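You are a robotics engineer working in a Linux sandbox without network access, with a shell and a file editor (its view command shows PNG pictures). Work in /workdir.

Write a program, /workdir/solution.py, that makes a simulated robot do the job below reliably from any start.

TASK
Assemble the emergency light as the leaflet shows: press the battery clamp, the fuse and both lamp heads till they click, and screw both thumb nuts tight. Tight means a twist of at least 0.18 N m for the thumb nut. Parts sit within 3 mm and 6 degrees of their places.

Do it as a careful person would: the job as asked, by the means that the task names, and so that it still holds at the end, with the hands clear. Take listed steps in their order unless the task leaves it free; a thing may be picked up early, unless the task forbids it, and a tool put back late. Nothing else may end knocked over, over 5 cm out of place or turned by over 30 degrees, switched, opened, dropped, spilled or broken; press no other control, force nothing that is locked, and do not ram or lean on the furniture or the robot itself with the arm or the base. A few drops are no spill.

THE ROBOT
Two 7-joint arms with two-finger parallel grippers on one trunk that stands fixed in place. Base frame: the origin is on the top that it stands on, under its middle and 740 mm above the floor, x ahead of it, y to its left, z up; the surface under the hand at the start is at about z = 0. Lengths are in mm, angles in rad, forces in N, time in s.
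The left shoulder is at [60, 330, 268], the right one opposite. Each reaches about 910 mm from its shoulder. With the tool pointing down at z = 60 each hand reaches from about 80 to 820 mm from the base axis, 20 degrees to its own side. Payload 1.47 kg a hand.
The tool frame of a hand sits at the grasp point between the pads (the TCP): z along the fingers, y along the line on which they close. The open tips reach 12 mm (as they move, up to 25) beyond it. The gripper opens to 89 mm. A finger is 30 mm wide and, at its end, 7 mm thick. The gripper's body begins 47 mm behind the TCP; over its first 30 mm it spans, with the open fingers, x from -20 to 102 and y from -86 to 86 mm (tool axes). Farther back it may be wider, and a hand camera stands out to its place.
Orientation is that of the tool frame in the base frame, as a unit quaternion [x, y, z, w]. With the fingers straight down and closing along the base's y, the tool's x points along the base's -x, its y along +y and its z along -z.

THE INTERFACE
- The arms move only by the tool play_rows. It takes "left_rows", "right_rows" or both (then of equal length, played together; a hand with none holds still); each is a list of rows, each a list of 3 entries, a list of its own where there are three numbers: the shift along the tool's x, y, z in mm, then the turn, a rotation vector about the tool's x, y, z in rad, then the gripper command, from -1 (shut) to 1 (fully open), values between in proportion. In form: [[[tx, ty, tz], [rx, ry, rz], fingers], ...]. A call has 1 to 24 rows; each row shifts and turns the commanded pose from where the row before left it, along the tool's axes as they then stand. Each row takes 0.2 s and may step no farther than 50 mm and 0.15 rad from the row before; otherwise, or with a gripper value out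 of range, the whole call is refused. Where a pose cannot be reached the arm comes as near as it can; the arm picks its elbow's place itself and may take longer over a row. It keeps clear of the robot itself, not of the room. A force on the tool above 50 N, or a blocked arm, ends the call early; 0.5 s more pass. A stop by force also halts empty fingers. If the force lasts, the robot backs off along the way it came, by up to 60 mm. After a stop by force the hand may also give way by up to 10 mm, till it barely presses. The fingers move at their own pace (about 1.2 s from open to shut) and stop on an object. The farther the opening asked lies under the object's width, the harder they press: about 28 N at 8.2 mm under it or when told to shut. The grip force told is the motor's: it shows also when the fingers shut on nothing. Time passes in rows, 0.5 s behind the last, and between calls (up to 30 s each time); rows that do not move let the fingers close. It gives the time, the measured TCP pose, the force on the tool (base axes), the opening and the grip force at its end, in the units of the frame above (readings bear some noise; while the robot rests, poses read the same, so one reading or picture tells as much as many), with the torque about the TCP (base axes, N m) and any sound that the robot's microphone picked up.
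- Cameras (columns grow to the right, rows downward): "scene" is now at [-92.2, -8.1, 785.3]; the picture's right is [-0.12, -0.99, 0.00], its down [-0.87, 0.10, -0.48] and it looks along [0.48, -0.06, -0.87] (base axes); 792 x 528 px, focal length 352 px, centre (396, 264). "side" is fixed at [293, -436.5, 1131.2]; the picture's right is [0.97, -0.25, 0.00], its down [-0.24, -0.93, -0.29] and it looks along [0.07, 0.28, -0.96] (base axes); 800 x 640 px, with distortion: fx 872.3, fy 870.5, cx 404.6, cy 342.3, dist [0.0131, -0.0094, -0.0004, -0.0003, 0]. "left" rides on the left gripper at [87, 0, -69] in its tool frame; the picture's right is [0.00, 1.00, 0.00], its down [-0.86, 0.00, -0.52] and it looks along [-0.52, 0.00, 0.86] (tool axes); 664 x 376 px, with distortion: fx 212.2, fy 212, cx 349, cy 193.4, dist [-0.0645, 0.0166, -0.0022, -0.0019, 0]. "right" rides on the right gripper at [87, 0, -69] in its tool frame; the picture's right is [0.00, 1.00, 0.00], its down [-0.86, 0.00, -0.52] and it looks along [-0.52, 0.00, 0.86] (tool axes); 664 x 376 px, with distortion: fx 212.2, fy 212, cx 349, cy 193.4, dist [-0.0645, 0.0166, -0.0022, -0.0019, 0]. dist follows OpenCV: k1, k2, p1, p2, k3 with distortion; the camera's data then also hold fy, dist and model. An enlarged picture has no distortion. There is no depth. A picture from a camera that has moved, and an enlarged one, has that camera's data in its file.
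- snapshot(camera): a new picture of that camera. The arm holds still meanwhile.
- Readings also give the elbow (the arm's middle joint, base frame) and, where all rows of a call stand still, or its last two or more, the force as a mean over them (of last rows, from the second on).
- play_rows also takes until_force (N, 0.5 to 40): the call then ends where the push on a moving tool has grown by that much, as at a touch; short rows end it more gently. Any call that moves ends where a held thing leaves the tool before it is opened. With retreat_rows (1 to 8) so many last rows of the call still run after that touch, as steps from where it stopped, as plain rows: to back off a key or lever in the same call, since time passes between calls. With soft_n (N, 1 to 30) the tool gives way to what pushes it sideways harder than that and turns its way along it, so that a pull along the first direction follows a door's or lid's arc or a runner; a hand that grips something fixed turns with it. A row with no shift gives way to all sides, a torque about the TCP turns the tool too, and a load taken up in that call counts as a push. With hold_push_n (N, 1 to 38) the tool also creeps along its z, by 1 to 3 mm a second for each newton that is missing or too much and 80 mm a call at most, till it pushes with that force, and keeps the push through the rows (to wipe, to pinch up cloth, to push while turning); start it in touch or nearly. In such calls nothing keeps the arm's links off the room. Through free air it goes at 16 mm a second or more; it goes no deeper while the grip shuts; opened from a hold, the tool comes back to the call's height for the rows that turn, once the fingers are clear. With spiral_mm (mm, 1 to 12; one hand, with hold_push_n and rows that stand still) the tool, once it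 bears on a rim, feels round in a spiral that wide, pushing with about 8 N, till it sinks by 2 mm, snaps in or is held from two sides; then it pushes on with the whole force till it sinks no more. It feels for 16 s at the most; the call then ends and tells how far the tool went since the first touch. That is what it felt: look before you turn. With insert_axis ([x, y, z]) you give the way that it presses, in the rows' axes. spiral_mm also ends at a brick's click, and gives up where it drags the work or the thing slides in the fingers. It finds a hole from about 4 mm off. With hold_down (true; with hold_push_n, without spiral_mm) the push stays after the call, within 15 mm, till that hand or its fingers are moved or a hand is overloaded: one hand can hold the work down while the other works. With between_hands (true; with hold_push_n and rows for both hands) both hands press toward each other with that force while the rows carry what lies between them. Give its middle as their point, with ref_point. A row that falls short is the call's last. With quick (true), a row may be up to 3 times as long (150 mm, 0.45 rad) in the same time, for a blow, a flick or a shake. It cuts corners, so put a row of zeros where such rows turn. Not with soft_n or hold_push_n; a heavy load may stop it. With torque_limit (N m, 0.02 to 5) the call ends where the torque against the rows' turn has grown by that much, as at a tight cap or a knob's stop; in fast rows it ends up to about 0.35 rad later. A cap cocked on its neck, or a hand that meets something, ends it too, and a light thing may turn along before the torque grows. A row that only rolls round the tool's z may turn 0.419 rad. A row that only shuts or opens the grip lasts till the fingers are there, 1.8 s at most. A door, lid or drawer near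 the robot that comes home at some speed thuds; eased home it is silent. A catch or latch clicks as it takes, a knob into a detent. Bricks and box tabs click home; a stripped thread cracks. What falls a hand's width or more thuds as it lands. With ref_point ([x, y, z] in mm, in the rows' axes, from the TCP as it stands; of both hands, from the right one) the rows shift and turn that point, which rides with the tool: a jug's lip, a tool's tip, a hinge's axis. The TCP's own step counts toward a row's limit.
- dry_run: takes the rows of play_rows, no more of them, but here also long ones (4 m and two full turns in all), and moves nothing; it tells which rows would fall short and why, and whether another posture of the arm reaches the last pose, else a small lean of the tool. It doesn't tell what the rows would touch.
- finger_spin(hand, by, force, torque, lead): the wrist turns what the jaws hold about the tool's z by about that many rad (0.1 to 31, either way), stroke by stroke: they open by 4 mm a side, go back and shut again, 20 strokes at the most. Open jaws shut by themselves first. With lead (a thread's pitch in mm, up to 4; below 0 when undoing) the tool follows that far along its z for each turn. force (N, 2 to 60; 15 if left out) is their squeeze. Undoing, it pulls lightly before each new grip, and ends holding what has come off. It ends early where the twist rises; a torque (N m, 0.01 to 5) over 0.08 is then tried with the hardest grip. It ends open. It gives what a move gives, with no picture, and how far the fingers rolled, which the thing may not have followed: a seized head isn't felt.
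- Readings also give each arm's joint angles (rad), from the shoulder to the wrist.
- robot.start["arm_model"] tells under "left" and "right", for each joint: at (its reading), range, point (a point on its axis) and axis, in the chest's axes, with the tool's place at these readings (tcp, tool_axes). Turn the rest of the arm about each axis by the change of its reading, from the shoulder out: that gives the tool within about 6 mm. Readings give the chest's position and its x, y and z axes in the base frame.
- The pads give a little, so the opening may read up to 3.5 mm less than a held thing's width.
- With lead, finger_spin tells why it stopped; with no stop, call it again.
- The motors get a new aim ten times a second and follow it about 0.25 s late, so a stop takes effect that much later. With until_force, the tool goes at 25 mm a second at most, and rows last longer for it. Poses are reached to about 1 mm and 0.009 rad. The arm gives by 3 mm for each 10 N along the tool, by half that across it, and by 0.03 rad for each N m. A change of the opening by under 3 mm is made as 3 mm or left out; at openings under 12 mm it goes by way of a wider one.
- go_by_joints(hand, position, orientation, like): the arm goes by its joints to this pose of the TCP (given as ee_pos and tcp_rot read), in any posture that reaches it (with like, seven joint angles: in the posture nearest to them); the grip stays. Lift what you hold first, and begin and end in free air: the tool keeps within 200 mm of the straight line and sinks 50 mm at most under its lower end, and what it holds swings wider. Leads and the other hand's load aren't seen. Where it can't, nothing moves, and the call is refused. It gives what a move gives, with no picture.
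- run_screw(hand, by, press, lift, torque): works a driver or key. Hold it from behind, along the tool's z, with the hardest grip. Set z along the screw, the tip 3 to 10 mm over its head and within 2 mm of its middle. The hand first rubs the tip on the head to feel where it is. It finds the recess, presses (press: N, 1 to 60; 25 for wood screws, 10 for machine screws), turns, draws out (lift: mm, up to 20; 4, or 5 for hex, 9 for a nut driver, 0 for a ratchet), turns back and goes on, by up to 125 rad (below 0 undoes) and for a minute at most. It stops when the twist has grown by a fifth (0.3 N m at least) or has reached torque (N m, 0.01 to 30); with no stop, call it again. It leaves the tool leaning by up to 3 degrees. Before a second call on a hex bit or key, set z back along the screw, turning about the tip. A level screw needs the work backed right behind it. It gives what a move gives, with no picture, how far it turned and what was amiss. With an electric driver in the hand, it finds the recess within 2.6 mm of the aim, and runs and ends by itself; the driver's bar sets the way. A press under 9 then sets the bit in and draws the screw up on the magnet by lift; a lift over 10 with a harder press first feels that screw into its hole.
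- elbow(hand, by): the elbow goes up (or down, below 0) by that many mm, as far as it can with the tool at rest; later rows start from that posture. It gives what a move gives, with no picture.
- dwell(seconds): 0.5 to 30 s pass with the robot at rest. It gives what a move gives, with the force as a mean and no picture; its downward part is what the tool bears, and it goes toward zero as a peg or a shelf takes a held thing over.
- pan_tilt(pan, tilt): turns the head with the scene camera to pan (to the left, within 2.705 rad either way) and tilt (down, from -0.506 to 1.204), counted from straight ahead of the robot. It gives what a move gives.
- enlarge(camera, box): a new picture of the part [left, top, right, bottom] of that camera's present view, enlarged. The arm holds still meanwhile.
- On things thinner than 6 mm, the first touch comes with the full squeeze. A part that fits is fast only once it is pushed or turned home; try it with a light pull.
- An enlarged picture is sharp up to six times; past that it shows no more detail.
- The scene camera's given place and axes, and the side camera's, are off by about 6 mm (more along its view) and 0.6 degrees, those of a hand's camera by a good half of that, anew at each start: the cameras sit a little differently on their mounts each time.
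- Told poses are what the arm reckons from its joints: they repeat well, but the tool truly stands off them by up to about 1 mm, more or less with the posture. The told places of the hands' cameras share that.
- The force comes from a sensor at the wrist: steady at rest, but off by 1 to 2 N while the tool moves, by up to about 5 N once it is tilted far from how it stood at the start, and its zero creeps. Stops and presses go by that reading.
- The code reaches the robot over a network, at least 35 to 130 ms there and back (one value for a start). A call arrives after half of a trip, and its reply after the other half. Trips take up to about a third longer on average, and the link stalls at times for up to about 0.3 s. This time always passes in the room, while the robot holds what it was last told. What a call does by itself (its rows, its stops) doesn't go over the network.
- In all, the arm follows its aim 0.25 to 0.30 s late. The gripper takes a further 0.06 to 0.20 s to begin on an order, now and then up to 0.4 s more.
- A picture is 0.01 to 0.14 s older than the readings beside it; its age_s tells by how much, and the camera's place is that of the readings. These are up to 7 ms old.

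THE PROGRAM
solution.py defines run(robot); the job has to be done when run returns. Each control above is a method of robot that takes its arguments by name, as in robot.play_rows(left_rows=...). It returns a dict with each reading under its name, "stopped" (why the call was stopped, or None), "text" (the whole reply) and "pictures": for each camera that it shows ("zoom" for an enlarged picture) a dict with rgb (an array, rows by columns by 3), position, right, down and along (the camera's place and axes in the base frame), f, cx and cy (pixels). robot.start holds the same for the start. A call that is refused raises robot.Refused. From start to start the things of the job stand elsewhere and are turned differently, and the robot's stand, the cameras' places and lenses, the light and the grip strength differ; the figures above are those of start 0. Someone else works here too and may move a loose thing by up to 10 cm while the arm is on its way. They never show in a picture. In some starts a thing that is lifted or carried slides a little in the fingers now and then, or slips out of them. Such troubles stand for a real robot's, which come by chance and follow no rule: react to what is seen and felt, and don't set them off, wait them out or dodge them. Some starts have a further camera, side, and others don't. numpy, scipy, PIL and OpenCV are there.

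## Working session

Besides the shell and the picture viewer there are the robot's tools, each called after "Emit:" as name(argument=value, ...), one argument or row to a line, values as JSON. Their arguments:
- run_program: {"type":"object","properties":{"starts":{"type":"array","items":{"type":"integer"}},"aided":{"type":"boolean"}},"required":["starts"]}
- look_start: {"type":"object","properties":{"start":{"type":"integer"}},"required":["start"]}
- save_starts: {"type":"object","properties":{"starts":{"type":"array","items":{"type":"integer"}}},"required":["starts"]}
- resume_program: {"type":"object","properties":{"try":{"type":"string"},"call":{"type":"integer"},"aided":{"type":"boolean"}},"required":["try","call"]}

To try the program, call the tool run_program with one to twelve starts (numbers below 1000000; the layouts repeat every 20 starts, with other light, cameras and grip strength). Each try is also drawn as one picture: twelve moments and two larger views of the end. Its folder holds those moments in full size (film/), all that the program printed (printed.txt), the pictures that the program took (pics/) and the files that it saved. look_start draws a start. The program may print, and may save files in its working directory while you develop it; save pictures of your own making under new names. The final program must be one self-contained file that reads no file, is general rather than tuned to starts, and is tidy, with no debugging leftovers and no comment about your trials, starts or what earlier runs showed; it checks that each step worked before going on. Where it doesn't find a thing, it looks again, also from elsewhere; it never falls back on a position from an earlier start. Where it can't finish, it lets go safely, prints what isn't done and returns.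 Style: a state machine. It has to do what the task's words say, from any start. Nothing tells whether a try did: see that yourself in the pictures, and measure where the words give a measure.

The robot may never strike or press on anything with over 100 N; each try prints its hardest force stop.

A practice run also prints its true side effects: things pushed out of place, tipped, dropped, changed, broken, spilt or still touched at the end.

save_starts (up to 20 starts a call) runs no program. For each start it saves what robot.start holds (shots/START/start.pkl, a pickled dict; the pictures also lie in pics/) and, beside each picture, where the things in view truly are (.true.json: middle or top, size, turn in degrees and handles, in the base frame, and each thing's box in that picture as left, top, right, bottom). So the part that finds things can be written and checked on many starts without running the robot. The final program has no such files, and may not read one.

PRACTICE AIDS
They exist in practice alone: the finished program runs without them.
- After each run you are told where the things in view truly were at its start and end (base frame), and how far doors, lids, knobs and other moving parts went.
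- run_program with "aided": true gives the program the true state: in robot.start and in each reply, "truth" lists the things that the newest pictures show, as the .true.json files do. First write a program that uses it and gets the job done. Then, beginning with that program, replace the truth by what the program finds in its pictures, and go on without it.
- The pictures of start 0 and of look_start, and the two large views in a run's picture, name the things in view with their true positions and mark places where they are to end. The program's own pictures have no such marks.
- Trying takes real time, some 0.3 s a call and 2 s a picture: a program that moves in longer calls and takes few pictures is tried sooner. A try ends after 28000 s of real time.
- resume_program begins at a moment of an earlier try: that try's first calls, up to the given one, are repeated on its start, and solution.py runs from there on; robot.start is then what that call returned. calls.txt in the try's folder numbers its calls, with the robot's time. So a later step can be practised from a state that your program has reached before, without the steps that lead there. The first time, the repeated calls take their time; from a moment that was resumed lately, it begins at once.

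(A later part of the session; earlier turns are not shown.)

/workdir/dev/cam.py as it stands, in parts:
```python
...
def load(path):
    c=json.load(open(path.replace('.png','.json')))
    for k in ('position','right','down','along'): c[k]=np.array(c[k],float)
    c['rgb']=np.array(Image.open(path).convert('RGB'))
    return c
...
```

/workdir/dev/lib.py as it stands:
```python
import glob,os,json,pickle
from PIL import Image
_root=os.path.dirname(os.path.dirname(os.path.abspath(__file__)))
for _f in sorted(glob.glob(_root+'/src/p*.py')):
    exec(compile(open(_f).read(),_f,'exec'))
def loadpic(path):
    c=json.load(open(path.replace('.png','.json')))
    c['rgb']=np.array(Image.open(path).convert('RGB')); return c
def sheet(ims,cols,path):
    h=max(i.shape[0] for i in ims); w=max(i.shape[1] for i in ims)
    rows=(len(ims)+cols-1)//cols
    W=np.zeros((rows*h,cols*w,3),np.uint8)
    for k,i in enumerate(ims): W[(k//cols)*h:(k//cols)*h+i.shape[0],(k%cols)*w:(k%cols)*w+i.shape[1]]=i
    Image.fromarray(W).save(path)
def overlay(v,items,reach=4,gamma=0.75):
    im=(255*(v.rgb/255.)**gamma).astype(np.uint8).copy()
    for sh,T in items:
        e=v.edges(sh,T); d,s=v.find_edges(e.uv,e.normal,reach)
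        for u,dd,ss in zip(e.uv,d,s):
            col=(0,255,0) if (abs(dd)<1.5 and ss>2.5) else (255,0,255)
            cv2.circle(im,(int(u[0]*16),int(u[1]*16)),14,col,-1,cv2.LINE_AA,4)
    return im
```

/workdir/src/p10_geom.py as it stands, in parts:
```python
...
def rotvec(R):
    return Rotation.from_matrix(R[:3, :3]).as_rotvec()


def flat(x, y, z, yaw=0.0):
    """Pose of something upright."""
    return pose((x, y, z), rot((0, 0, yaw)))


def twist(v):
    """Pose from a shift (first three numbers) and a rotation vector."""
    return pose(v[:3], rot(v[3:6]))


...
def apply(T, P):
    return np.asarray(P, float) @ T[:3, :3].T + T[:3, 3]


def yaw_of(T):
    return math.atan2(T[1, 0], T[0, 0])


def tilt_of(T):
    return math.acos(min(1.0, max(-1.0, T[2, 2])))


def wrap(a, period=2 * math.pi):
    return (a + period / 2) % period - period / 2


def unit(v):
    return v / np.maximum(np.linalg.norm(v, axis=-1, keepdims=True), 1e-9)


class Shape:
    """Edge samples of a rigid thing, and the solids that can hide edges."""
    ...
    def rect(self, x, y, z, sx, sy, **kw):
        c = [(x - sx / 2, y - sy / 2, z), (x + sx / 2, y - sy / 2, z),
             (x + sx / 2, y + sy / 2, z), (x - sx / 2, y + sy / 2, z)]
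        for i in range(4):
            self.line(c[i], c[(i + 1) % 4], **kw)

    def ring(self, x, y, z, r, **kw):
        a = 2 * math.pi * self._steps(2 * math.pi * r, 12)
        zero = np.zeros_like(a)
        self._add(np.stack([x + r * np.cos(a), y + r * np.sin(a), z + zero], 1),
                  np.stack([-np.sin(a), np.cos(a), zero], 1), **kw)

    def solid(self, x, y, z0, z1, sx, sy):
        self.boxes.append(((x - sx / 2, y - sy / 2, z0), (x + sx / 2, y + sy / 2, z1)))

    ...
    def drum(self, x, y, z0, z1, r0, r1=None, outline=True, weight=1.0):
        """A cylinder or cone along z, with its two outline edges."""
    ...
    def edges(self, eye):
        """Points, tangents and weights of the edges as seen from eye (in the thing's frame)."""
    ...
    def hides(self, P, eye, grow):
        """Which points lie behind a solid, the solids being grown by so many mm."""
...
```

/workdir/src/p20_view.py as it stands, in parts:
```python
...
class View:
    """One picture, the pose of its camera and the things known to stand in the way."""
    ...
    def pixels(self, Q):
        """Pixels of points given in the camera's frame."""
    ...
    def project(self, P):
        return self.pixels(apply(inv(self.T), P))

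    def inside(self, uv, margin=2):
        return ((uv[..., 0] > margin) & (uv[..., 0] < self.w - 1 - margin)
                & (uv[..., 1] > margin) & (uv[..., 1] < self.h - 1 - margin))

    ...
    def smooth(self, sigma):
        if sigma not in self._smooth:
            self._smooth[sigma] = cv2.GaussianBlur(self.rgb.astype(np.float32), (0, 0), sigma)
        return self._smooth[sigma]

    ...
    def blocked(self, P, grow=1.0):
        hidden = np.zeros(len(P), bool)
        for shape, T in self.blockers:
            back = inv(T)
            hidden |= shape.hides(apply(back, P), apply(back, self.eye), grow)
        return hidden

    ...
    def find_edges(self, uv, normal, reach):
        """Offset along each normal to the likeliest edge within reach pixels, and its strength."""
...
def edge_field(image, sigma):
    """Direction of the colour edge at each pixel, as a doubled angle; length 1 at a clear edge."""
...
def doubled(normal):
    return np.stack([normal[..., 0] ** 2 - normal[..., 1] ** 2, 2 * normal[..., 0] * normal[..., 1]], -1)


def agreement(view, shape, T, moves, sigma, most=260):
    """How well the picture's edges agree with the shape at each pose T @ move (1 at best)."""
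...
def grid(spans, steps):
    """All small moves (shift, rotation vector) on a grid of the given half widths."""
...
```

View /workdir/tmp/a.png

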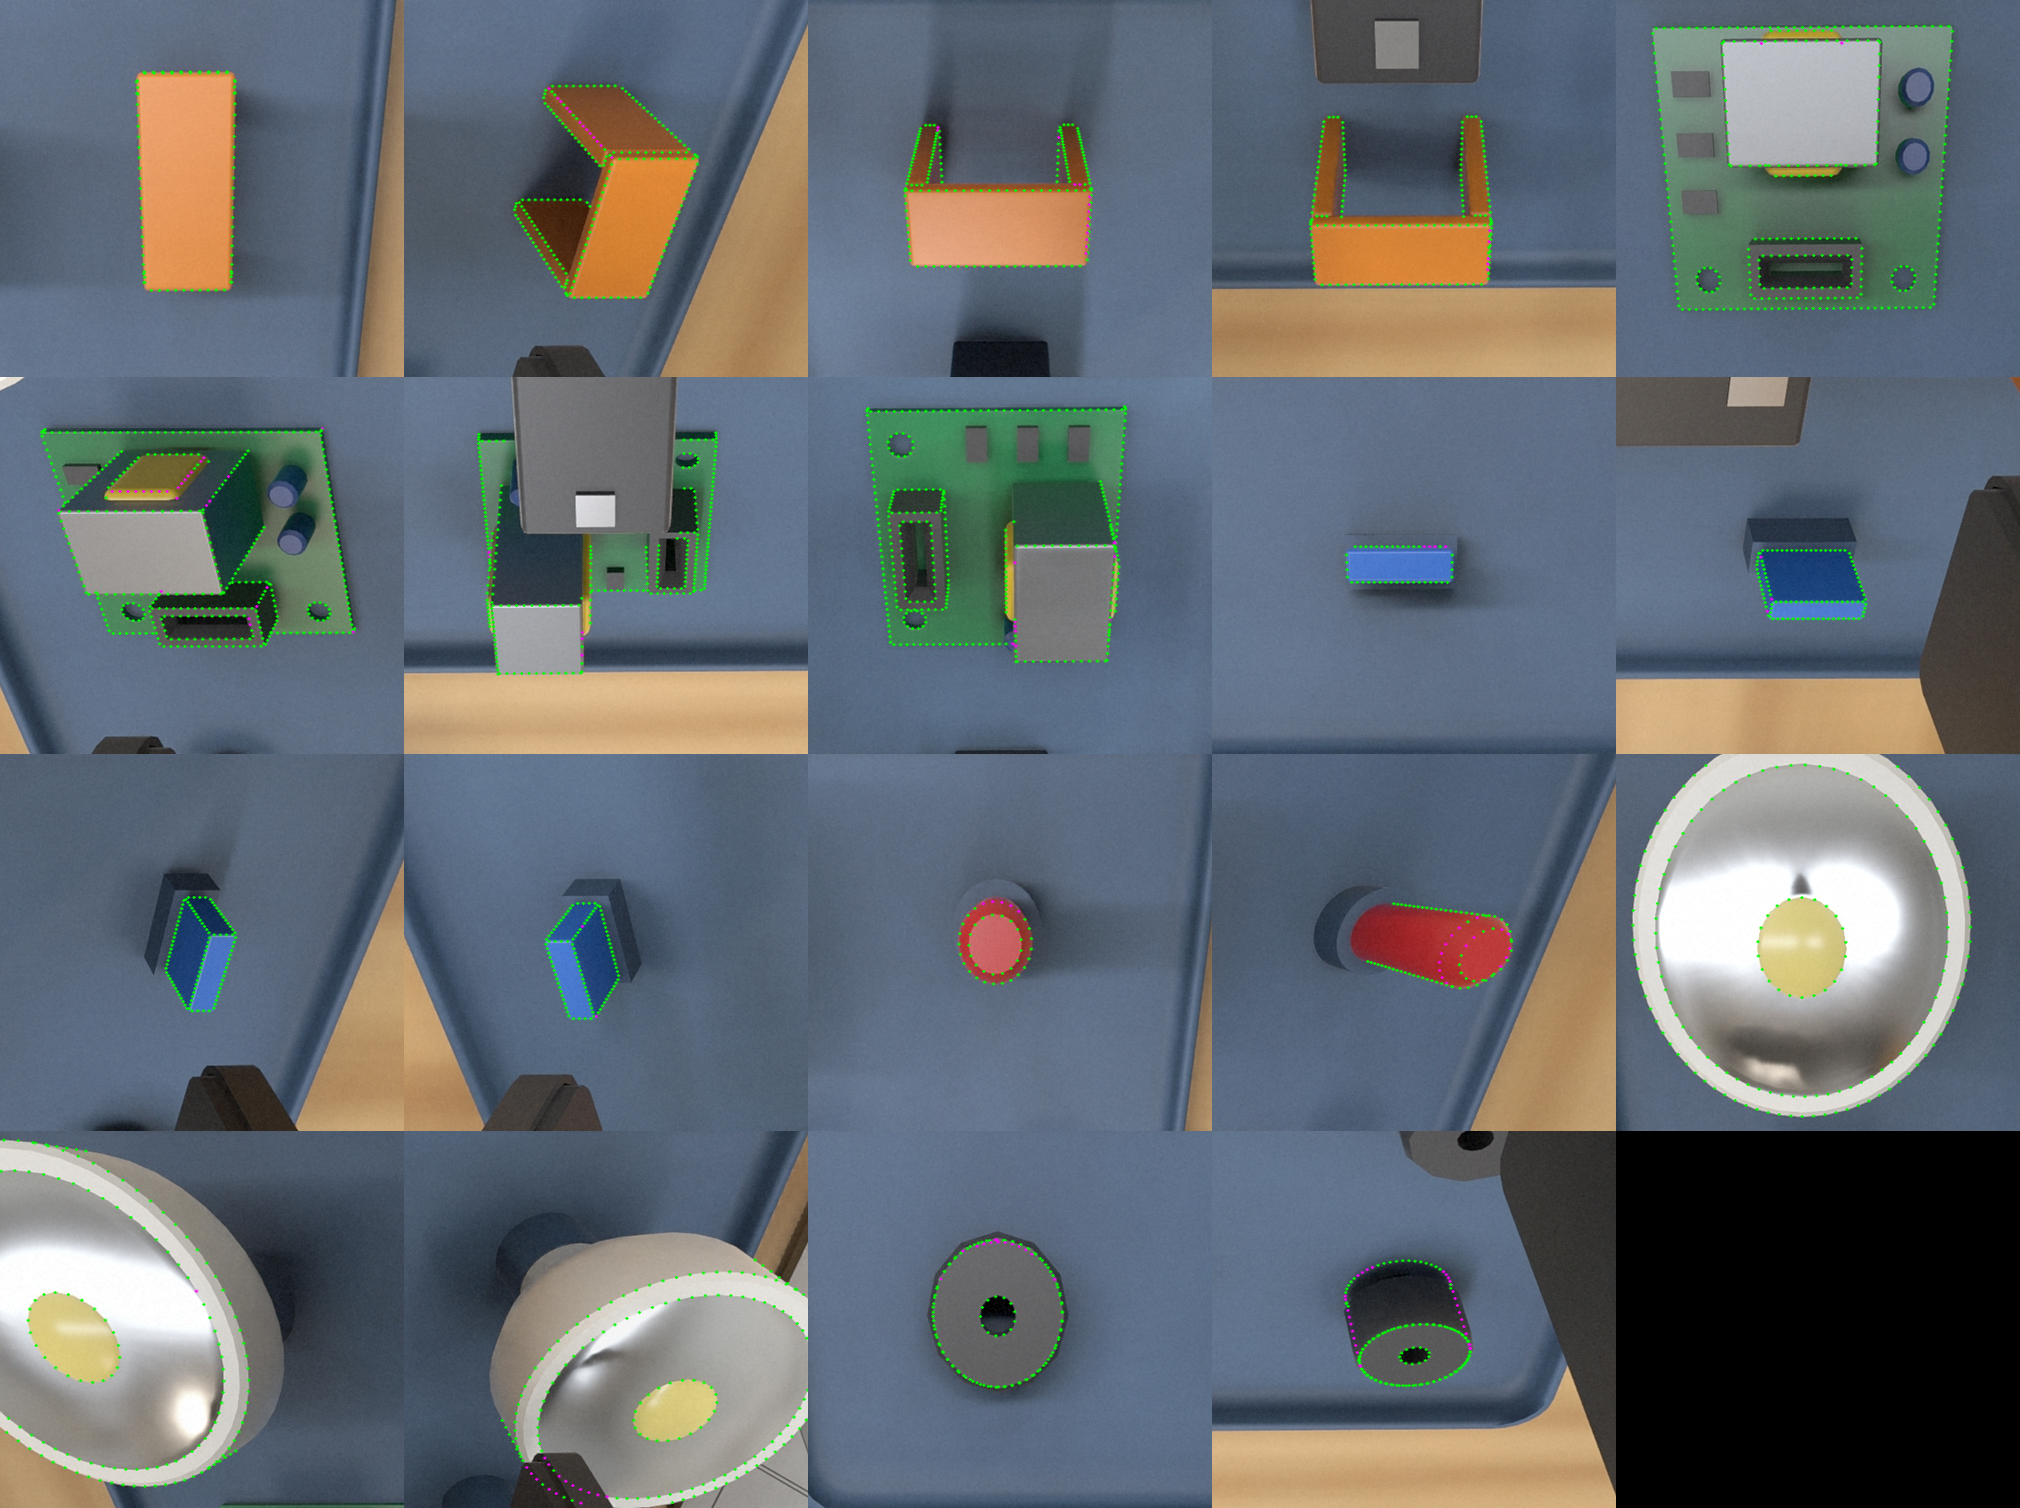

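```bash
cd /workdir; cat > src/p15_parts.py <<'EOF'
# ---------------------------------------------------------------- the kit
# Each thing's frame has its origin in the middle of its foot, x along the housing, z up.

WALL_TOP, STUD_X, STUD_TOP, SOCKET_X, SOCKET_TOP = 30.0, 82.0, 74.0, 128.0, 40.0
TRAY_FLOOR = 4.0


def housing_shape():
    s = Shape(3.0)
    s.rect(0, 0, WALL_TOP, 310, 90.15)
    s.rect(0, 0, WALL_TOP, 304, 84.2)
    s.solid(0, 0, 0, 5, 310, 90)
    for k in (-1, 1):
        s.solid(0, k * 43.5, 0, WALL_TOP, 310, 3)
        s.solid(k * 153.5, 0, 0, WALL_TOP, 3, 90)
        s.drum(k * SOCKET_X, 0, 6, SOCKET_TOP - 1, 9.85)
        s.ring(k * SOCKET_X, 0, 6, 9.85, weight=0.5)
        s.ring(k * SOCKET_X, 0, SOCKET_TOP, 7.35, weight=0.5)
        s.drum(k * STUD_X, 0, 6, 60, 2.9, outline=False)
        s.drum(k * STUD_X, 0, 60, STUD_TOP - 1, 2.9, weight=0.5)
        s.ring(k * STUD_X, 0, STUD_TOP, 2.0, weight=0.5)
        s.solid(-40, k * 15.4, 0, 22, 65.8, 3)
        s.solid(-40 + k * 31.4, 0, 0, 22, 3, 33.8)
        s.ring(41 + k * 21, -19, 12, 4.8)
    s.rect(-40, 0, 22, 65.8, 33.8)
    s.rect(-40, 0, 22, 60.1, 28.1)
    s.rect(-40, 0, 6.1, 65.8, 33.8, weight=0.5)
    s.drum(0, 0, 6, 30, 7.93)
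    s.ring(0, 0, 30, 7.93)
    s.ring(0, 0, 30, 5.5)
    s.rect(41, 19, 11.9, 47.8, 6)
    return s


def battery_shape():
    s = Shape(1.5)
    s.box(0, 0, 0, 43.8, 55.75, 23.65, 0.9)
    for k in (-1, 1):
        s.rect(k * 20, 0, 44.7, 8.2, 6.2)
    return s


def clamp_shape():
    s = Shape(1.5)
    s.box(0, 0, 28.4, 31.4, 16, 33, 0.6, foot=False)
    for k in (-1, 1):
        s.box(0, k * 14.55, 0, 28.4, 16, 3.9, 0.6)
    return s


def board_shape():
    s = Shape(1.5)
    s.box(0, 0, 0, 2, 55.9, 49.85, foot=False)
    s.box(0, 12, 2, 27.9, 25.8, 17.9, 0.5, foot=False)
    s.box(0, 12, 6.7, 23.2, 13.4, 21, 1.0, weight=0.3)
    s.box(0, -16, 2, 12.1, 22.6, 10)
    s.rect(0, -16, 12.1, 18.6, 6.1)
    for k in (-1, 1):
        s.ring(k * 21, -19, 2, 2.5)
    return s


def fuse_shape():
    s = Shape(0.8)
    s.box(0, 0, 7, 20.5, 18.9, 5.1, 0.35)
    return s


def plunger_shape():
    s = Shape(1.0)
    s.drum(0, 0, 14, 45, 5.95)
    s.drum(0, 0, 45, 48, 5.95, 4.2)
    s.ring(0, 0, 48, 4.2, weight=0.6)
    return s


def cover_shape():
    s = Shape(3.0)
    s.box(0, 0, 0, 9, 317.2, 97.3, foot=False)
    s.box(0, 0, 9, 35, 190, 55.9)
    s.ring(0, 0, 35, 7.05)
    for k in (-1, 1):
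        s.ring(k * STUD_X, 0, 35, 3.5)
        s.ring(k * SOCKET_X, 0, 9, 11.05)
    return s


def nut_shape():
    s = Shape(1.0)
    s.ring(0, 0, 14.1, 3.15)
    s.ring(0, 0, 14.1, 11.75, weight=0.5)
    s.drum(0, 0, 1, 13, 12.7, weight=0.5)
    s.ring(0, 0, 0.5, 12.3, weight=0.2)
    return s


def lamp_shape():
    s = Shape(1.5)
    s.ring(0, 0, 56.1, 26.05)
    s.ring(0, 0, 57.05, 22.45)
    s.ring(0, 0, 58.3, 6.77)
    s.drum(0, 0, 44, 56.1, 26.05)
    return s


def tip_reach(gap):
    """How far the finger tips stand beyond the TCP at an opening (they swing on 55 mm links)."""
    return math.sqrt(55.0 ** 2 - (gap / 2 - 9.0) ** 2) - 30.0


def gripper_shape(gap):
    s, tip = Shape(), tip_reach(gap)
    for k in (-1, 1):
        s.solid(0, k * (gap / 2 + 4), tip - 10, tip, 22, 8)
        s.solid(0, k * (gap / 2 + 6.5), tip - 45, tip - 8, 31, 13)
        s.solid(0, k * (gap / 2 + 30), -70, tip - 36, 40, 60)
    s.solid(0, 0, -120, -47, 80, 150)
    return s


HOUSING = SimpleNamespace(name="housing", shape=housing_shape(), top=WALL_TOP, size=310, turns=1,
                          floors=(0.0,), colour="grey", patch=[(x, y, 6) for x in (-105, -50, 40, 100) for y in (-8, 8)])


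def kind(name, shape, top, size, turns, colour, patch, width, depth, floors=(TRAY_FLOOR, 0.0), grip_y=0.0):
    """turns: how often it looks alike in a full turn (0: round); width, depth: the grip, from its top."""
    return SimpleNamespace(name=name, shape=shape, top=top, size=size, turns=turns, colour=colour, patch=patch,
                           width=width, depth=depth, floors=floors, grip_y=grip_y)


def patch_of(z, xs, ys):
    return [(x, y, z) for x in xs for y in ys]


BATTERY = kind("battery", battery_shape(), 44, 56, 2, "black", patch_of(44, (-10, 0, 10), (-7, 0, 7)), 24, 22)
CLAMP = kind("battery clamp", clamp_shape(), 31.4, 33, 2, "orange", patch_of(31, (-4, 4), (-11, 0, 11)), 33, 19)
BOARD = kind("charger board", board_shape(), 28, 56, 1, "green", patch_of(2, (-25, -16, 16, 25), (-10, -5)), 18, 14,
             grip_y=12.0)
FUSE = kind("fuse", fuse_shape(), 20.5, 19, 2, "blue", patch_of(20.5, (-6, -2, 2, 6), (0,)), 5, 11,
            floors=(TRAY_FLOOR,))
PLUNGER = kind("test plunger", plunger_shape(), 48, 12, 0, "red", patch_of(47, (-2, 2), (-2, 2)), 12, 15,
               floors=(TRAY_FLOOR + 1,))
COVER = kind("cover", cover_shape(), 35, 317, 2, "white", patch_of(35, (-60, -30, 30, 60), (-8, 8)), 56, 20,
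             floors=(0.0,))
NUT = kind("thumb nut", nut_shape(), 14, 26, 0, "black", patch_of(14, (-6, 6), (-6, 6)), 25, 11)
LAMP = kind("lamp head", lamp_shape(), 57, 52, 0, "yellow", patch_of(58, (-3, 3), (-3, 3)), 52, 17,
            floors=(TRAY_FLOOR,))


EOF
cat > src/p25_fit.py <<'EOF'
def colour_match(rgb, colour):
    """Likeness (0 to 1) of pixels to a named colour, lenient to brightness and colour cast."""
    hsv = cv2.cvtColor(np.asarray(rgb, np.float32) / 255, cv2.COLOR_RGB2HSV)
    hue, sat, val = hsv[..., 0], hsv[..., 1], hsv[..., 2]

    def ramp(x, zero, one):
        return np.clip((x - zero) / (one - zero), 0, 1)

    if colour == "black":
        return ramp(sat, 0.5, 0.3) * ramp(val, 0.65, 0.45)
    if colour == "grey":
        return ramp(sat, 0.4, 0.25)
    if colour == "white":
        return ramp(sat, 0.4, 0.25) * ramp(val, 0.25, 0.45)
    middle, spread, pale = {"orange": (22, 14, 0.5), "red": (358, 16, 0.4), "yellow": (52, 18, 0.3),
                            "green": (135, 45, 0.22), "blue": (222, 20, 0.55)}[colour]
    return ramp(np.abs(wrap(hue - middle, 360)), 1.6 * spread, 0.8 * spread) * ramp(sat, pale - 0.18, pale)


def colour_at(view, thing, T):
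    """How well the thing's telltale patch has its colour at pose T (1 where none of it shows)."""
    P = apply(T, thing.patch)
    uv = view.project(P)
    k = view.inside(uv) & ~view.blocked(P) & ~thing.shape.hides(
        np.array(thing.patch, float) + (0, 0, 1), apply(inv(T), view.eye), 0.0)
    if not k.any():
        return 1.0
    u, v = np.round(uv[k]).astype(int).T
    return float(colour_match(view.smooth(1.5)[v, u][None], thing.colour).mean())


def spot(view, thing, rest, region, count=3):
    """Best guesses (score, pose) for a thing lying at pose `rest` up to a level shift and turn."""
    cell = 2.0 if thing.size > 100 else 1.0
    pad = int(thing.size * 0.75 / cell) + 12
    x0, x1, y0, y1 = region
    nx, ny = int((x1 - x0) / cell), int((y1 - y0) / cell)
    X, Y = np.meshgrid(x0 + cell * np.arange(-pad, nx + pad), y0 + cell * np.arange(-pad, ny + pad))
    eye = apply(inv(rest), (0, 0, 5000))
    P, tangent, weight = thing.shape.edges(eye)
    k = (weight > 0) & ~thing.shape.hides(P, eye, -0.35)
    P, tangent, weight = apply(rest, P[k]), tangent[k] @ rest[:3, :3].T, weight[k]
    k = np.flatnonzero(np.abs(tangent[:, 2]) < 0.6)
    k = k[np.unique(np.linspace(0, len(k) - 1, 90).astype(int))]
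    P, normal, weight = P[k], unit(tangent[k, :2])[:, ::-1] * (1, -1), weight[k] / weight[k].sum()
    patch = apply(rest, thing.patch)

    def plan(z):
        uv = view.project(np.dstack([X, Y, np.full_like(X, z)])).astype(np.float32)
        return cv2.remap(view.smooth(0.6), uv[..., 0], uv[..., 1], cv2.INTER_LINEAR), view.inside(uv)

    fields, levels = {}, np.round(P[:, 2] / 3) * 3
    for z in np.unique(levels):
        image, seen = plan(P[levels == z, 2].mean())
        seen = cv2.erode(seen.astype(np.uint8), np.ones((7, 7), np.uint8))
        field = edge_field(cv2.GaussianBlur(image, (0, 0), 0.9), 0.9) * seen[..., None]
        fields[z] = [cv2.GaussianBlur(np.ascontiguousarray(field[..., i]), (0, 0), 0.7) for i in (0, 1)]
    colours = colour_match(plan(patch[:, 2].mean())[0], thing.colour)

    def window(image, p):
        i, j = pad + int(round(p[1] / cell)), pad + int(round(p[0] / cell))
        return image[i:i + ny, j:j + nx]

    upright = tilt_of(rest) < 0.1
    period = 2 * math.pi / thing.turns if upright and thing.turns else 0.0 if upright else 2 * math.pi
    step = min(0.2, 4 * cell / thing.size)
    best, best_yaw = np.full((ny, nx), -1, np.float32), np.zeros((ny, nx), np.float32)
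    for yaw in np.arange(0, period, step) if period else (0.0,):
        R = rot((0, 0, yaw))
        edge = np.zeros((ny, nx), np.float32)
        for p, d, w, z in zip(P @ R.T, doubled(normal @ R[:2, :2].T), weight, levels):
            for i in (0, 1):
                edge = cv2.scaleAdd(window(fields[z][i], p), float(w * d[i]), edge)
        score = edge * (0.25 + 0.75 * sum(window(colours, p) for p in patch @ R.T) / len(patch))
        best_yaw[score > best] = yaw
        best = np.maximum(best, score)
    guesses = []
    for _ in range(count):
        i, j = np.unravel_index(best.argmax(), best.shape)
        guesses.append((float(best[i, j]), flat(x0 + cell * j, y0 + cell * i, 0, best_yaw[i, j]) @ rest))
        cv2.circle(best, (int(j), int(i)), int(min(30, max(10, thing.size / 3)) / cell), -1, -1)
    return guesses


def fit(views, shape, T, frame, loose, start=None, reaches=(6, 4, 3)):
    """Fit a pose to the edges. It may differ from T by about `loose` (shift, turn) along and about
    the axes of `frame`. Gives the pose and the share of the shape's edges that were found."""
    loose, local = np.maximum(np.array(loose, float), 1e-6), inv(frame) @ T
    x = np.zeros(6)
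    if start is not None:
        D = inv(frame) @ start @ inv(local)
        x = np.r_[D[:3, 3], rotvec(D)]

    def at(x):
        return frame @ twist(x) @ local

    for reach in reaches:
        seen = []
        for view in views:
            e = view.edges(shape, at(x))
            offset, strength = view.find_edges(e.uv, e.normal, reach)
            k = strength > 1.8
            seen.append((view, e.P[k], e.uv[k] + offset[k, None] * e.normal[k], e.normal[k],
                         e.weight[k] * np.minimum(1, strength[k] / 6)))

        def misses(x):
            return np.concatenate([np.sum((v.project(apply(at(x), P)) - uv) * n, 1) for v, P, uv, n, _ in seen])

        weight = np.concatenate([s[4] for s in seen])
        r = misses(x)
        J = np.stack([(misses(x + d * np.eye(6)[i]) - r) / d for i, d in enumerate([0.01] * 3 + [1e-4] * 3)], 1)
        step = np.zeros(6)
        for width in (reach / 2, reach / 3, 1.0, 1.0, 1.0):
            w = weight / (1 + ((r + J @ step) / width) ** 2) ** 2 / 8
            step = -np.linalg.solve(J.T @ (J * w[:, None]) + np.diag(loose ** -2), J.T @ (w * r) + x / loose ** 2)
        x = x + step
    found, total, count = 0.0, 1e-9, 0
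    for view in views:
        e = view.edges(shape, at(x))
        offset, strength = view.find_edges(e.uv, e.normal, 4)
        near = np.abs(offset) < 0.9 + 0.12 * view.scale(T[:3, 3])
        found += e.weight @ (near * np.clip((strength - 1.5) / 2, 0, 1))
        total, count = total + e.weight.sum(), count + len(offset)
    return SimpleNamespace(T=at(x), share=found / total if count >= 12 else 0.0, count=count)


def search(view, shape, T, frame, spans, size, keep=3):
    """Poses near T (within `spans` along and about the axes of `frame`) that suit the picture best."""
    local, scale = inv(frame) @ T, view.scale(frame[:3, 3])
    lever = np.array([1, 1, 1] + [size / 2] * 3)
    spans = np.array(spans, float) * lever
    step = 2.0 / scale
    while np.prod(2 * np.ceil(spans / step) + 1) > 9000:
        step *= 1.15
    poses = [frame]
    while True:
        sigma = min((1.5, 2.5, 4.0, 6.0, 9.0, 14.0), key=lambda s: abs(s - 0.55 * step * scale))
        moves, scored = grid(spans / lever, step / lever), []
        for F in poses:
            scores = agreement(view, shape, F @ local, inv(local) @ moves @ local, sigma)
            scored += [(scores[i], F @ moves[i]) for i in np.argsort(-scores)[:40]]
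        poses = []
        for _, F in sorted(scored, key=lambda s: -s[0]):
            apart = (np.abs(np.r_[D[:3, 3], rotvec(D)] * lever).max() for D in (inv(G) @ F for G in poses))
            if len(poses) < keep and all(a > 1.5 * step for a in apart):
                poses.append(F)
        if step * scale < 3.0:
            return [F @ local for F in poses]
        spans, step = np.where(spans > 0, step, 0), step / 2


def locate(view, shape, T, frame, spans, loose, size):
    """Search around T, then fit; gives the best result."""
    return max((fit([view], shape, T, frame, loose, start) for start in search(view, shape, T, frame, spans, size)),
               key=lambda f: f.share)


def calibrate(views, poses):
    """Where a hand's camera truly sits, from views of the housing (seen at `poses`) from all round.
    Gives the correction to the camera's told pose, the housing's pose and the share of edges that fit."""
    loose = np.array([6, 6, 6, 0.02, 0.02, 0.02, 10, 10, 0.5, 0.002, 0.002, 0.05])
    T0, x = flat(*poses[0][:2, 3], 0, yaw_of(poses[0])), np.zeros(12)
    for reach in (3, 5, 3):
        seen = []
        for view, T in zip(views, poses):
            e = view.edges(HOUSING.shape, T)
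            offset, strength = view.find_edges(e.uv, e.normal, reach)
            k = strength > 2.5
            seen.append((view, e.P[k], e.uv[k] + offset[k, None] * e.normal[k], e.normal[k], np.sqrt(e.weight[k])))

        def misses(x):
            return np.concatenate([
                w * np.sum((v.pixels(apply(inv(v.told @ twist(x[:6])) @ T0 @ twist(x[6:]), P)) - uv) * n, 1)
                for v, P, uv, n, w in seen])

        for width in (10.0, 1.0):
            x = least_squares(lambda x: np.r_[misses(x) / 4, x / loose], x, x_scale=loose,
                              loss="soft_l1", f_scale=width / 4).x
        poses = [T0 @ twist(x[6:])] * len(views)
        for view in views:
            view.T = view.told @ twist(x[:6])
    return twist(x[:6]), poses[0], float(np.mean(np.abs(misses(x)) < 1.5))


EOF
cat > dev/t_spot.py <<'EOF'
import sys,time; sys.path.insert(0,'dev')
from lib import *
for s in range(20):
    st=pickle.load(open(f'shots/{s}/start.pkl','rb')); tr=json.load(open(f'shots/{s}/pics/000_scene.true.json'))['things']
    v=View(st['pictures']['scene']); out=[]
    for th,nm in ((HOUSING,'emergency light housing'),(COVER,'light cover')):
        t0=time.time(); g=spot(v,th,np.eye(4),(200,650,-250,520)); t=[x for x in tr if x['name']==nm][0]
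        out.append(f"{th.name} {[round(a[0],2) for a in g]} err {(g[0][1][:2,3]-t['centre'][:2]).round()} {wrap(np.degrees(yaw_of(g[0][1]))-t['yaw'],360/th.turns):.0f} {time.time()-t0:.1f}s")
    print(s,*out)
EOF
python3 dev/t_spot.py
```

```text
0 housing [0.68, 0.49, 0.39] err [3. 0.] 1 1.8s cover [0.83, 0.48, 0.47] err [ 0. -2.] 0 0.9s
1 housing [0.69, 0.5, 0.4] err [ 0. -4.] -0 1.7s cover [0.78, 0.48, 0.46] err [ 5. -7.] -0 0.9s
2 housing [0.72, 0.47, 0.42] err [-18.   5.] 1 2.2s cover [0.81, 0.48, 0.47] err [-17.   4.] 1 0.8s
3 housing [0.71, 0.47, 0.43] err [-26.  -1.] 1 1.8s cover [0.77, 0.49, 0.46] err [-22.  -1.] -0 1.0s
4 housing [0.7, 0.44, 0.44] err [-4.  3.] -1 2.6s cover [0.76, 0.47, 0.43] err [-1.  9.] -1 1.1s
5 housing [0.72, 0.47, 0.41] err [0. 8.] -1 2.1s cover [0.81, 0.49, 0.48] err [7. 8.] -1 0.9s
6 housing [0.7, 0.46, 0.39] err [-1.  5.] 0 1.9s cover [0.78, 0.47, 0.46] err [1. 2.] -0 0.9s
7 housing [0.71, 0.5, 0.44] err [-3. -5.] 1 1.8s cover [0.81, 0.51, 0.48] err [ 1. -7.] -1 0.9s
8 housing [0.72, 0.45, 0.44] err [-1. 15.] -0 2.1s cover [0.78, 0.47, 0.46] err [ 4. 20.] 0 0.8s
9 housing [0.72, 0.47, 0.4] err [-20.  -5.] 0 2.0s cover [0.79, 0.48, 0.48] err [-15.  -3.] 0 0.9s
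10 housing [0.72, 0.44, 0.43] err [-2.  8.] -1 2.1s cover [0.8, 0.49, 0.46] err [ 2. 10.] -1 0.9s
11 housing [0.69, 0.48, 0.4] err [ 9. -9.] -1 1.8s cover [0.81, 0.49, 0.48] err [16. -7.] -1 0.8s
12 housing [0.72, 0.41, 0.39] err [11.  1.] -1 2.0s cover [0.81, 0.49, 0.47] err [15.  4.] 0 1.1s
13 housing [0.74, 0.47, 0.43] err [-6.  6.] 0 2.0s cover [0.8, 0.54, 0.49] err [0. 8.] 1 1.0s
14 housing [0.74, 0.47, 0.42] err [-3.  1.] 0 1.6s cover [0.81, 0.5, 0.47] err [0. 3.] -1 0.8s
15 housing [0.71, 0.45, 0.41] err [ -9. -15.] 0 1.8s cover [0.8, 0.5, 0.46] err [ -6. -19.] 0 1.0s
16 housing [0.71, 0.49, 0.4] err [-2. -8.] 1 2.3s cover [0.78, 0.48, 0.47] err [-1. -9.] 0 1.0s
17 housing [0.72, 0.42, 0.41] err [-5. -1.] -0 2.2s cover [0.8, 0.49, 0.47] err [-2.  5.] -1 0.9s
18 housing [0.7, 0.45, 0.41] err [-3. -8.] 1 1.6s cover [0.8, 0.5, 0.47] err [-3. -5.] 1 1.1s
19 housing [0.73, 0.5, 0.44] err [-11. -13.] 0 2.1s cover [0.8, 0.48, 0.48] err [ -8. -13.] -0 0.8s
```

```bash
cd /workdir; cat > src/p30_hand.py <<'EOF'
# ---------------------------------------------------------------- arms

OPEN_GAP = 88.9
DOWN = np.diag([-1.0, 1.0, -1.0])


def pointing_down(x, y, z, yaw):
    """Tool pose with the fingers straight down; at yaw 0 the camera is on the robot's side."""
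    return pose((x, y, z), rot((0, 0, yaw)) @ DOWN)


def raised(T, height):
    return pose(T[:3, 3] + (0, 0, height), T[:3, :3])


class Kinematics:
    """Arm model, to choose postures that keep the elbow up and away from the walls beside the table."""

    def __init__(self, start, side):
        model = start["arm_model"][side]
        chest = np.array(start["chest position"], float)
        self.zero, self.range = np.array(model["at"]), np.array(model["range"])
        self.points, self.axes = np.array(model["point"]) + chest, unit(np.array(model["axis"]))
        self.tool = pose(np.array(model["tcp"]) + chest, np.array(model["tool_axes"]).T)
        self.sense = float(np.sign(self.axes[0, 2]))

    def forward(self, q):
        T = np.eye(4)
        for point, axis, angle in zip(self.points, self.axes, q - self.zero):
            R = rot(axis * angle)
            T = T @ pose(point - R @ point, R)
        return T @ self.tool

    def solve(self, T, swivel=0.0):
        """Joint angles for a pose with the upper arm's roll near `swivel`, or None if it is out of reach."""
        low, high = self.range[:, 0] + 0.05, self.range[:, 1] - 0.05
        low[3], low[2] = 0.62, -0.3
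        offset = T[:3, 3] - self.points[0]
        bearing = self.sense * math.atan2(offset[1], offset[0])
        roll = wrap(bearing - self.sense * yaw_of(T))

        def miss(q):
            got = self.forward(q)
            return np.r_[(got[:3, 3] - T[:3, 3]) / 100, rotvec(got[:3, :3] @ T[:3, :3].T), 0.01 * (q[2] - swivel)]

        for seed in (swivel, swivel + 0.8):
            guess = np.clip([bearing - 0.6 * seed, -0.1, seed, 2.2, 0.5 * seed, 0.9, roll], low, high)
            q = least_squares(miss, guess, bounds=(low, high), max_nfev=60).x
            if np.abs(miss(q)[:6]).max() < 0.005:
                return q
        return None


class Hand:
    """One arm with its gripper and camera. It keeps track of the commanded pose."""

    def __init__(self, robot, side, latest):
        self.robot, self.side, self.latest = robot, side, latest
        self.arm = Kinematics(robot.start, side)
        self.lens = View(robot.start["pictures"][side])
        self.mount = inv(self.pose) @ self.lens.told
        self.correction = np.eye(4)
        self.aim, self.fingers = self.pose, 1.0
        self.sounds = []

    def reading(self, name):
        return self.latest[self.side + "_" + name]

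    @property
    def pose(self):
        return pose(self.reading("ee_pos"), Rotation.from_quat(self.reading("tcp_rot")).as_matrix())

    @property
    def gap(self):
        return float(self.reading("finger_gap"))

    @property
    def force(self):
        return np.array(self.reading("wrist_force"), float)

    def note(self, reply):
        self.latest.update(reply)
        self.text = reply["text"]
        if reply["stopped"]:
            self.aim = self.pose
        return reply["stopped"]

    def play(self, poses, **options):
        """Go through poses, one a row. Gives the reason if the robot stopped early."""
        for first in range(0, len(poses), 24):
            rows = []
            for T in poses[first:first + 24]:
                step = inv(self.aim) @ T
                rows.append([step[:3, 3].tolist(), rotvec(step).tolist(), self.fingers])
                self.aim = T
            stopped = self.note(self.robot.play_rows(**{self.side + "_rows": rows}, **options))
            if stopped:
                return stopped
        return None

    def line(self, T, pace, ease=True, start=None):
        """Poses along a straight way to T, at most `pace` mm apart, slow at both ends."""
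        start = self.aim if start is None else start
        shift, turn = T[:3, 3] - start[:3, 3], rotvec(T[:3, :3] @ start[:3, :3].T)
        rows = max(np.linalg.norm(shift) / pace, np.linalg.norm(turn) / 0.13, 1e-3)
        steps = np.ones(int(math.ceil(rows)))
        if ease:
            steps = np.r_[0.4, steps[1:], 0.5, 0.2, 0.05] if rows > 1 else np.array([0.6, 0.3, 0.1])
        return [pose(start[:3, 3] + s * shift, rot(s * turn) @ start[:3, :3])
                for s in np.cumsum(steps) / steps.sum()]

    def move(self, T, pace=35.0, **options):
        return self.play(self.line(T, pace), **options)

    def travel(self, T, swivel=0.0):
        """A long move through free air that ends in a tidy posture."""
        q = self.arm.solve(T, swivel)
        if q is None:
            raise Trouble("the %s hand cannot reach %s" % (self.side, T[:3, 3].round()))
        self.aim = T
        return self.note(self.robot.go_by_joints(
            hand=self.side, position=T[:3, 3].tolist(), like=q.tolist(),
            orientation=Rotation.from_matrix(T[:3, :3]).as_quat().tolist()))

    def set_gap(self, gap):
        self.fingers = float(np.clip(2 * gap / OPEN_GAP - 1, -1, 1))
        self.play([self.aim])

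    def look(self, points, margin=0.0, blockers=()):
        """An enlarged picture that takes in these points and a margin (mm) around them."""
        self.lens.T = self.pose @ self.mount @ self.correction
        points = np.atleast_2d(points)
        uv = self.lens.project(points)
        size = np.array([self.lens.w, self.lens.h], float)
        pad = margin * max(self.lens.scale(p) for p in points)
        low, high = np.clip(uv.min(0) - pad, 0, size), np.clip(uv.max(0) + pad, 0, size)
        half = size / 2 * np.clip(((high - low) / size).max(), 1 / 6, 0.999)
        middle = np.clip((low + high) / 2, half, size - half)
        reply = self.robot.enlarge(camera=self.side, box=np.r_[middle - half, middle + half].tolist())
        view = View(reply["pictures"]["zoom"], self.correction, blockers)
        view.tool = view.told @ inv(self.mount)
        view.blockers.append((gripper_shape(self.gap), view.tool))
        return view


class Trouble(Exception):
    """A step did not go as it should."""


EOF
cat > dev/hooks.py <<'EOF'
# ======== development hooks (not part of the final program)
import pickle as _pickle, json as _json, time as _time
from PIL import Image as _Image
np.set_printoptions(suppress=True, linewidth=200)
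_N=[0]; _CALLS=[0]
def fmt(T): return '%s r%s'%(T[:3,3].round(2).tolist(),rotvec(T).round(4).tolist())
def dump(tag,view,items=()):
    _N[0]+=1
    im=(255*(view.rgb/255.)**0.75).astype(np.uint8).copy()
    for sh,T in items:
        e=view.edges(sh,T); d,s=view.find_edges(e.uv,e.normal,4)
        for u,dd,ss in zip(e.uv,d,s):
            cv2.circle(im,(int(u[0]*16),int(u[1]*16)),14,(0,255,0) if (abs(dd)<1.6 and ss>2.5) else (255,0,255),-1,cv2.LINE_AA,4)
    name='d%03d_%s'%(_N[0],tag.replace(' ','-'))
    cv2.putText(im,name,(4,14),0,0.5,(255,255,0),1)
    _Image.fromarray(im).save(name+'.jpg',quality=88)
    meta=dict(pic=getattr(view,'picno',None),T=view.T,told=view.told,tool=getattr(view,'tool',None),gap=getattr(view,'gap',None),items=[T for _,T in items])
    _pickle.dump(meta,open(name+'.pkl','wb'))
class Spy:
    def __init__(s,robot): s._r=robot; s.start=robot.start; s.Refused=robot.Refused; s.verbose=True; s.pic=0
    def __getattr__(s,name):
        f=getattr(s._r,name)
        def call(**kw):
            _CALLS[0]+=1
            try: r=f(**kw)
            except s._r.Refused as e:
                print('   #%d %s REFUSED %s'%(_CALLS[0],name,e)); raise
            if name in ('enlarge','snapshot'): s.pic+=1; return r
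            if name=='dry_run': return r
            h=kw.get('hand') or ('left' if 'left_rows' in kw else 'right')
            opts={k:(round(v,2) if isinstance(v,float) else v) for k,v in kw.items() if k not in ('left_rows','right_rows','position','orientation','like','hand')}
            extra=[l for l in r['text'].split('\n') if not l.startswith(('time_s','left_','right_','chest','head pan','right joints allow','left joints allow'))]
            print('   #%d t%.0f %s %s%s p%s F%s M%s gap %s/%s el%s %s'%(_CALLS[0],r['time_s'],h[0],name.replace('play_rows','rows'),opts or '',r[h+'_ee_pos'],r[h+'_wrist_force'],r[h+'_moment'],r[h+'_finger_gap'],r[h+'_gripper_force'],[round(x) for x in r[h+'_elbow']],' | '.join(extra)))
            return r
        return call
EOF
cat > dev/exp1.py <<'EOF'
def corners(T,sx,sy,z0,z1): return apply(T,[(a*sx/2,b*sy/2,z) for a in (-1,1) for b in (-1,1) for z in (z0,z1)])
def calib(h,H):
    views=[];poses=[]
    side=1 if h.side=='right' else -1
    for i,(yaw,dx,z) in enumerate([(90,0,150),(180,0,150),(270,0,150),(270,-60*side,130),(270,70*side,180)]):
        p=apply(H,(dx,0,z)); T=pointing_down(*p,yaw_of(H)+np.pi/2+side*np.radians(yaw))
        h.travel(T) if i==0 else h.move(T)
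        v=h.look(apply(H,(dx,0,20)),75)
        f=locate(v,HOUSING.shape,H,H@pose((dx,0,20)),(30,30,0,0,0,.06) if i==0 else (12,12,0,0,0,.02),(20,20,6,.02,.02,.1),200)
        print('cal',i,fmt(f.T),round(f.share,2)); views.append(v); poses.append(f.T)
        if i==0: H=flat(*f.T[:2,3],0,yaw_of(f.T))
    h.correction,H,sh=calibrate(views,poses); print('calibrated',h.side,fmt(h.correction),fmt(H),sh)
    dump('cal',views[2],[(HOUSING.shape,H)])
    return H
SEATS=[(BATTERY,(-40,0,6),16),(CLAMP,(-40,0,21.6),28),(BOARD,(41,0,12),8),(FUSE,(41,-16,17),7),(PLUNGER,(0,0,20),10),(COVER,(0,0,24),18),(NUT,(82,0,59),15),(NUT,(-82,0,59),15),(LAMP,(128,0,28),12),(LAMP,(-128,0,28),12)]
def run(robot):
    robot=Spy(robot); latest=dict(robot.start)
    L=Hand(robot,'left',latest); R=Hand(robot,'right',latest)
    sv=View(robot.start['pictures']['scene'])
    H=spot(sv,HOUSING,np.eye(4),(200,650,-250,520))[0][1]; C=spot(sv,COVER,np.eye(4),(200,650,-250,520))[0][1]
    R.travel(pointing_down(340,-300,310,np.radians(270)))
    H=calib(L,H)
    L.travel(pointing_down(330,360,300,np.radians(180)))
    H=calib(R,H)
    R.travel(pointing_down(360,-290,310,np.radians(270)))
    v=R.look(corners(flat(360,-290,0),380,380,0,40)); found={}
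    for th in (BATTERY,CLAMP,BOARD,FUSE,PLUNGER,NUT,LAMP):
        g=spot(v,th,flat(0,0,th.floors[0]),(170,560,-520,-60),4); print(th.name,[(round(s,2),T[:2,3].round().tolist()) for s,T in g]); found[th.name]=[T for s,T in g]
    dump('survey',v,[(th.shape,found[th.name][0]) for th in (BATTERY,CLAMP,BOARD,FUSE,PLUNGER,NUT,LAMP)])
    placed=[]
    for th,seat,way in SEATS[:NSTEP]:
        print('=====',th.name)
        h=L if th is COVER else R
        if th is COVER: R.travel(pointing_down(330,-300,250,np.radians(270))); P=C
        else: P=found[th.name].pop(0)
        want=0 if th is COVER else -np.pi/2
        def square(P):
            y=want if not th.turns else want+wrap(yaw_of(P)-want,2*np.pi/th.turns)
            return flat(*P[:3,3],y)
        P=square(P)
        G=pose((0,th.grip_y,th.top-th.depth+tip_reach(th.width)),rot((0,0,np.pi if th is COVER else 0))@DOWN)
        q=h.arm.solve(P@G); print('q',q.round(2))
        h.travel(raised(P@G,110),q[2]); h.set_gap(th.width+(18 if th is not FUSE else 14))
        v=h.look(corners(P,min(th.size,200),min(th.size,90),0,th.top),8 if th is not COVER else 25)
        f=locate(v,th.shape,P,P@pose((0,0,th.top)),(30,30,0,0,0,.06) if th is COVER else (4,4,0,0,0,.15 if th.turns else 0),(20,20,.7,.01,.01,.3 if th.turns else 0),th.size)
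        print('part',fmt(f.T),round(f.share,2),f.count,colour_at(v,th,f.T)); dump(th.name+' tray',v,[(th.shape,f.T)]); P=square(f.T)
        h.move(raised(P@G,th.depth+8)); h.play(h.line(P@G,4),until_force=6)
        h.set_gap(0)
        held=inv(h.pose)@P; 
        def inhand(held,tag):
            v=h.look(corners(h.pose@held,min(th.size,200),min(th.size,90),0,th.top),6)
            f=locate(v,th.shape,v.tool@held,v.tool@pose((0,0,15)),(3,1,3,0,.1 if th.size<100 else .02,0),(4,.5,4,.02,.2,.02),th.size)
            new=inv(v.tool)@f.T; print(tag,'off nominal',fmt(new@G),'share',round(f.share,2),f.count); dump(th.name+' '+tag,v,[(th.shape,f.T)]); return new
        inhand(held,'gripped')
        h.play(h.line(raised(h.aim,20),4)); h.move(raised(h.aim,110))
        held=inhand(held,'lifted')
        S=H@pose(seat); 
        h.travel(raised(S@inv(held),way+90))
        held=inhand(held,'carried')
        ref=[(t.shape,H@T) for t,T in placed]
        v=h.look(np.r_[corners(S,60,90,0,20),corners(H@pose((seat[0]+(70 if th is COVER else -70),0,0)),60,90,10,30)],0,ref+[(th.shape,h.pose@held)])
        f=locate(v,HOUSING.shape,H,S,(3,3,0,0,0,.02),(10,10,.7,.003,.003,.1),200); H=f.T
        print('housing',fmt(H),round(f.share,2),f.count); dump(th.name+' housing',v,[(HOUSING.shape,H)])
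        S=flat(*apply(H,seat),yaw_of(H)); goal=S@inv(held)
        h.move(raised(goal,way+12)); h.move(raised(goal,way+3),3)
        print('miss',fmt(inv(S)@h.pose@held))
        if th is NUT:
            h.play(h.line(goal,1,False),until_force=3); print('contact',fmt(inv(S)@h.pose@held))
            for k in range(4):
                h.note(robot.finger_spin(hand=h.side,by=31,force=15,torque=0.3,lead=1.0)); h.aim=h.pose
                if 'twist' in h.text and k>0: pass
                v=h.look(corners(S,40,40,0,20),10); dump('spin',v)
                if h.pose[2,3]-goal[2,3]<1: break
            h.fingers=2*h.gap/OPEN_GAP-1
        else:
            h.play(h.line(raised(goal,-3),1,False),until_force=5); print('contact',fmt(inv(S)@h.pose@held))
            if th in (CLAMP,FUSE,LAMP):
                for F in (15,25,36):
                    h.play([h.aim]*8,hold_push_n=F); h.aim=h.pose; print('pushed',F,fmt(inv(S)@h.pose@held))
            inhand(held,'seated')
            h.set_gap(th.width+9)
        h.move(raised(h.aim,30),8); h.move(raised(h.aim,70))
        v=h.look(corners(S,th.size+30,90,0,th.top),0,ref)
        f=locate(v,th.shape,S,S,(2,2,6,0,0,0),(2,2,5,.05,.05,.05 if th.turns else 0),th.size)
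        v.blockers.append((th.shape,f.T)); g=fit([v],HOUSING.shape,H,S,(3,3,.5,.002,.002,.05)); H=g.T; v.blockers.pop()
        print('placed',fmt(inv(H)@f.T),round(f.share,2),'housing',fmt(H),round(g.share,2)); dump(th.name+' placed',v,[(th.shape,f.T)])
        placed.append((th,pose(seat)))
        h.move(raised(h.aim,40))
        if th is COVER: L.travel(pointing_down(330,360,300,np.radians(180)))
NSTEP=10
EOF
cat src/p*.py dev/hooks.py dev/exp1.py > solution.py; python3 -c "import solution"
```

```text
(no output)
```

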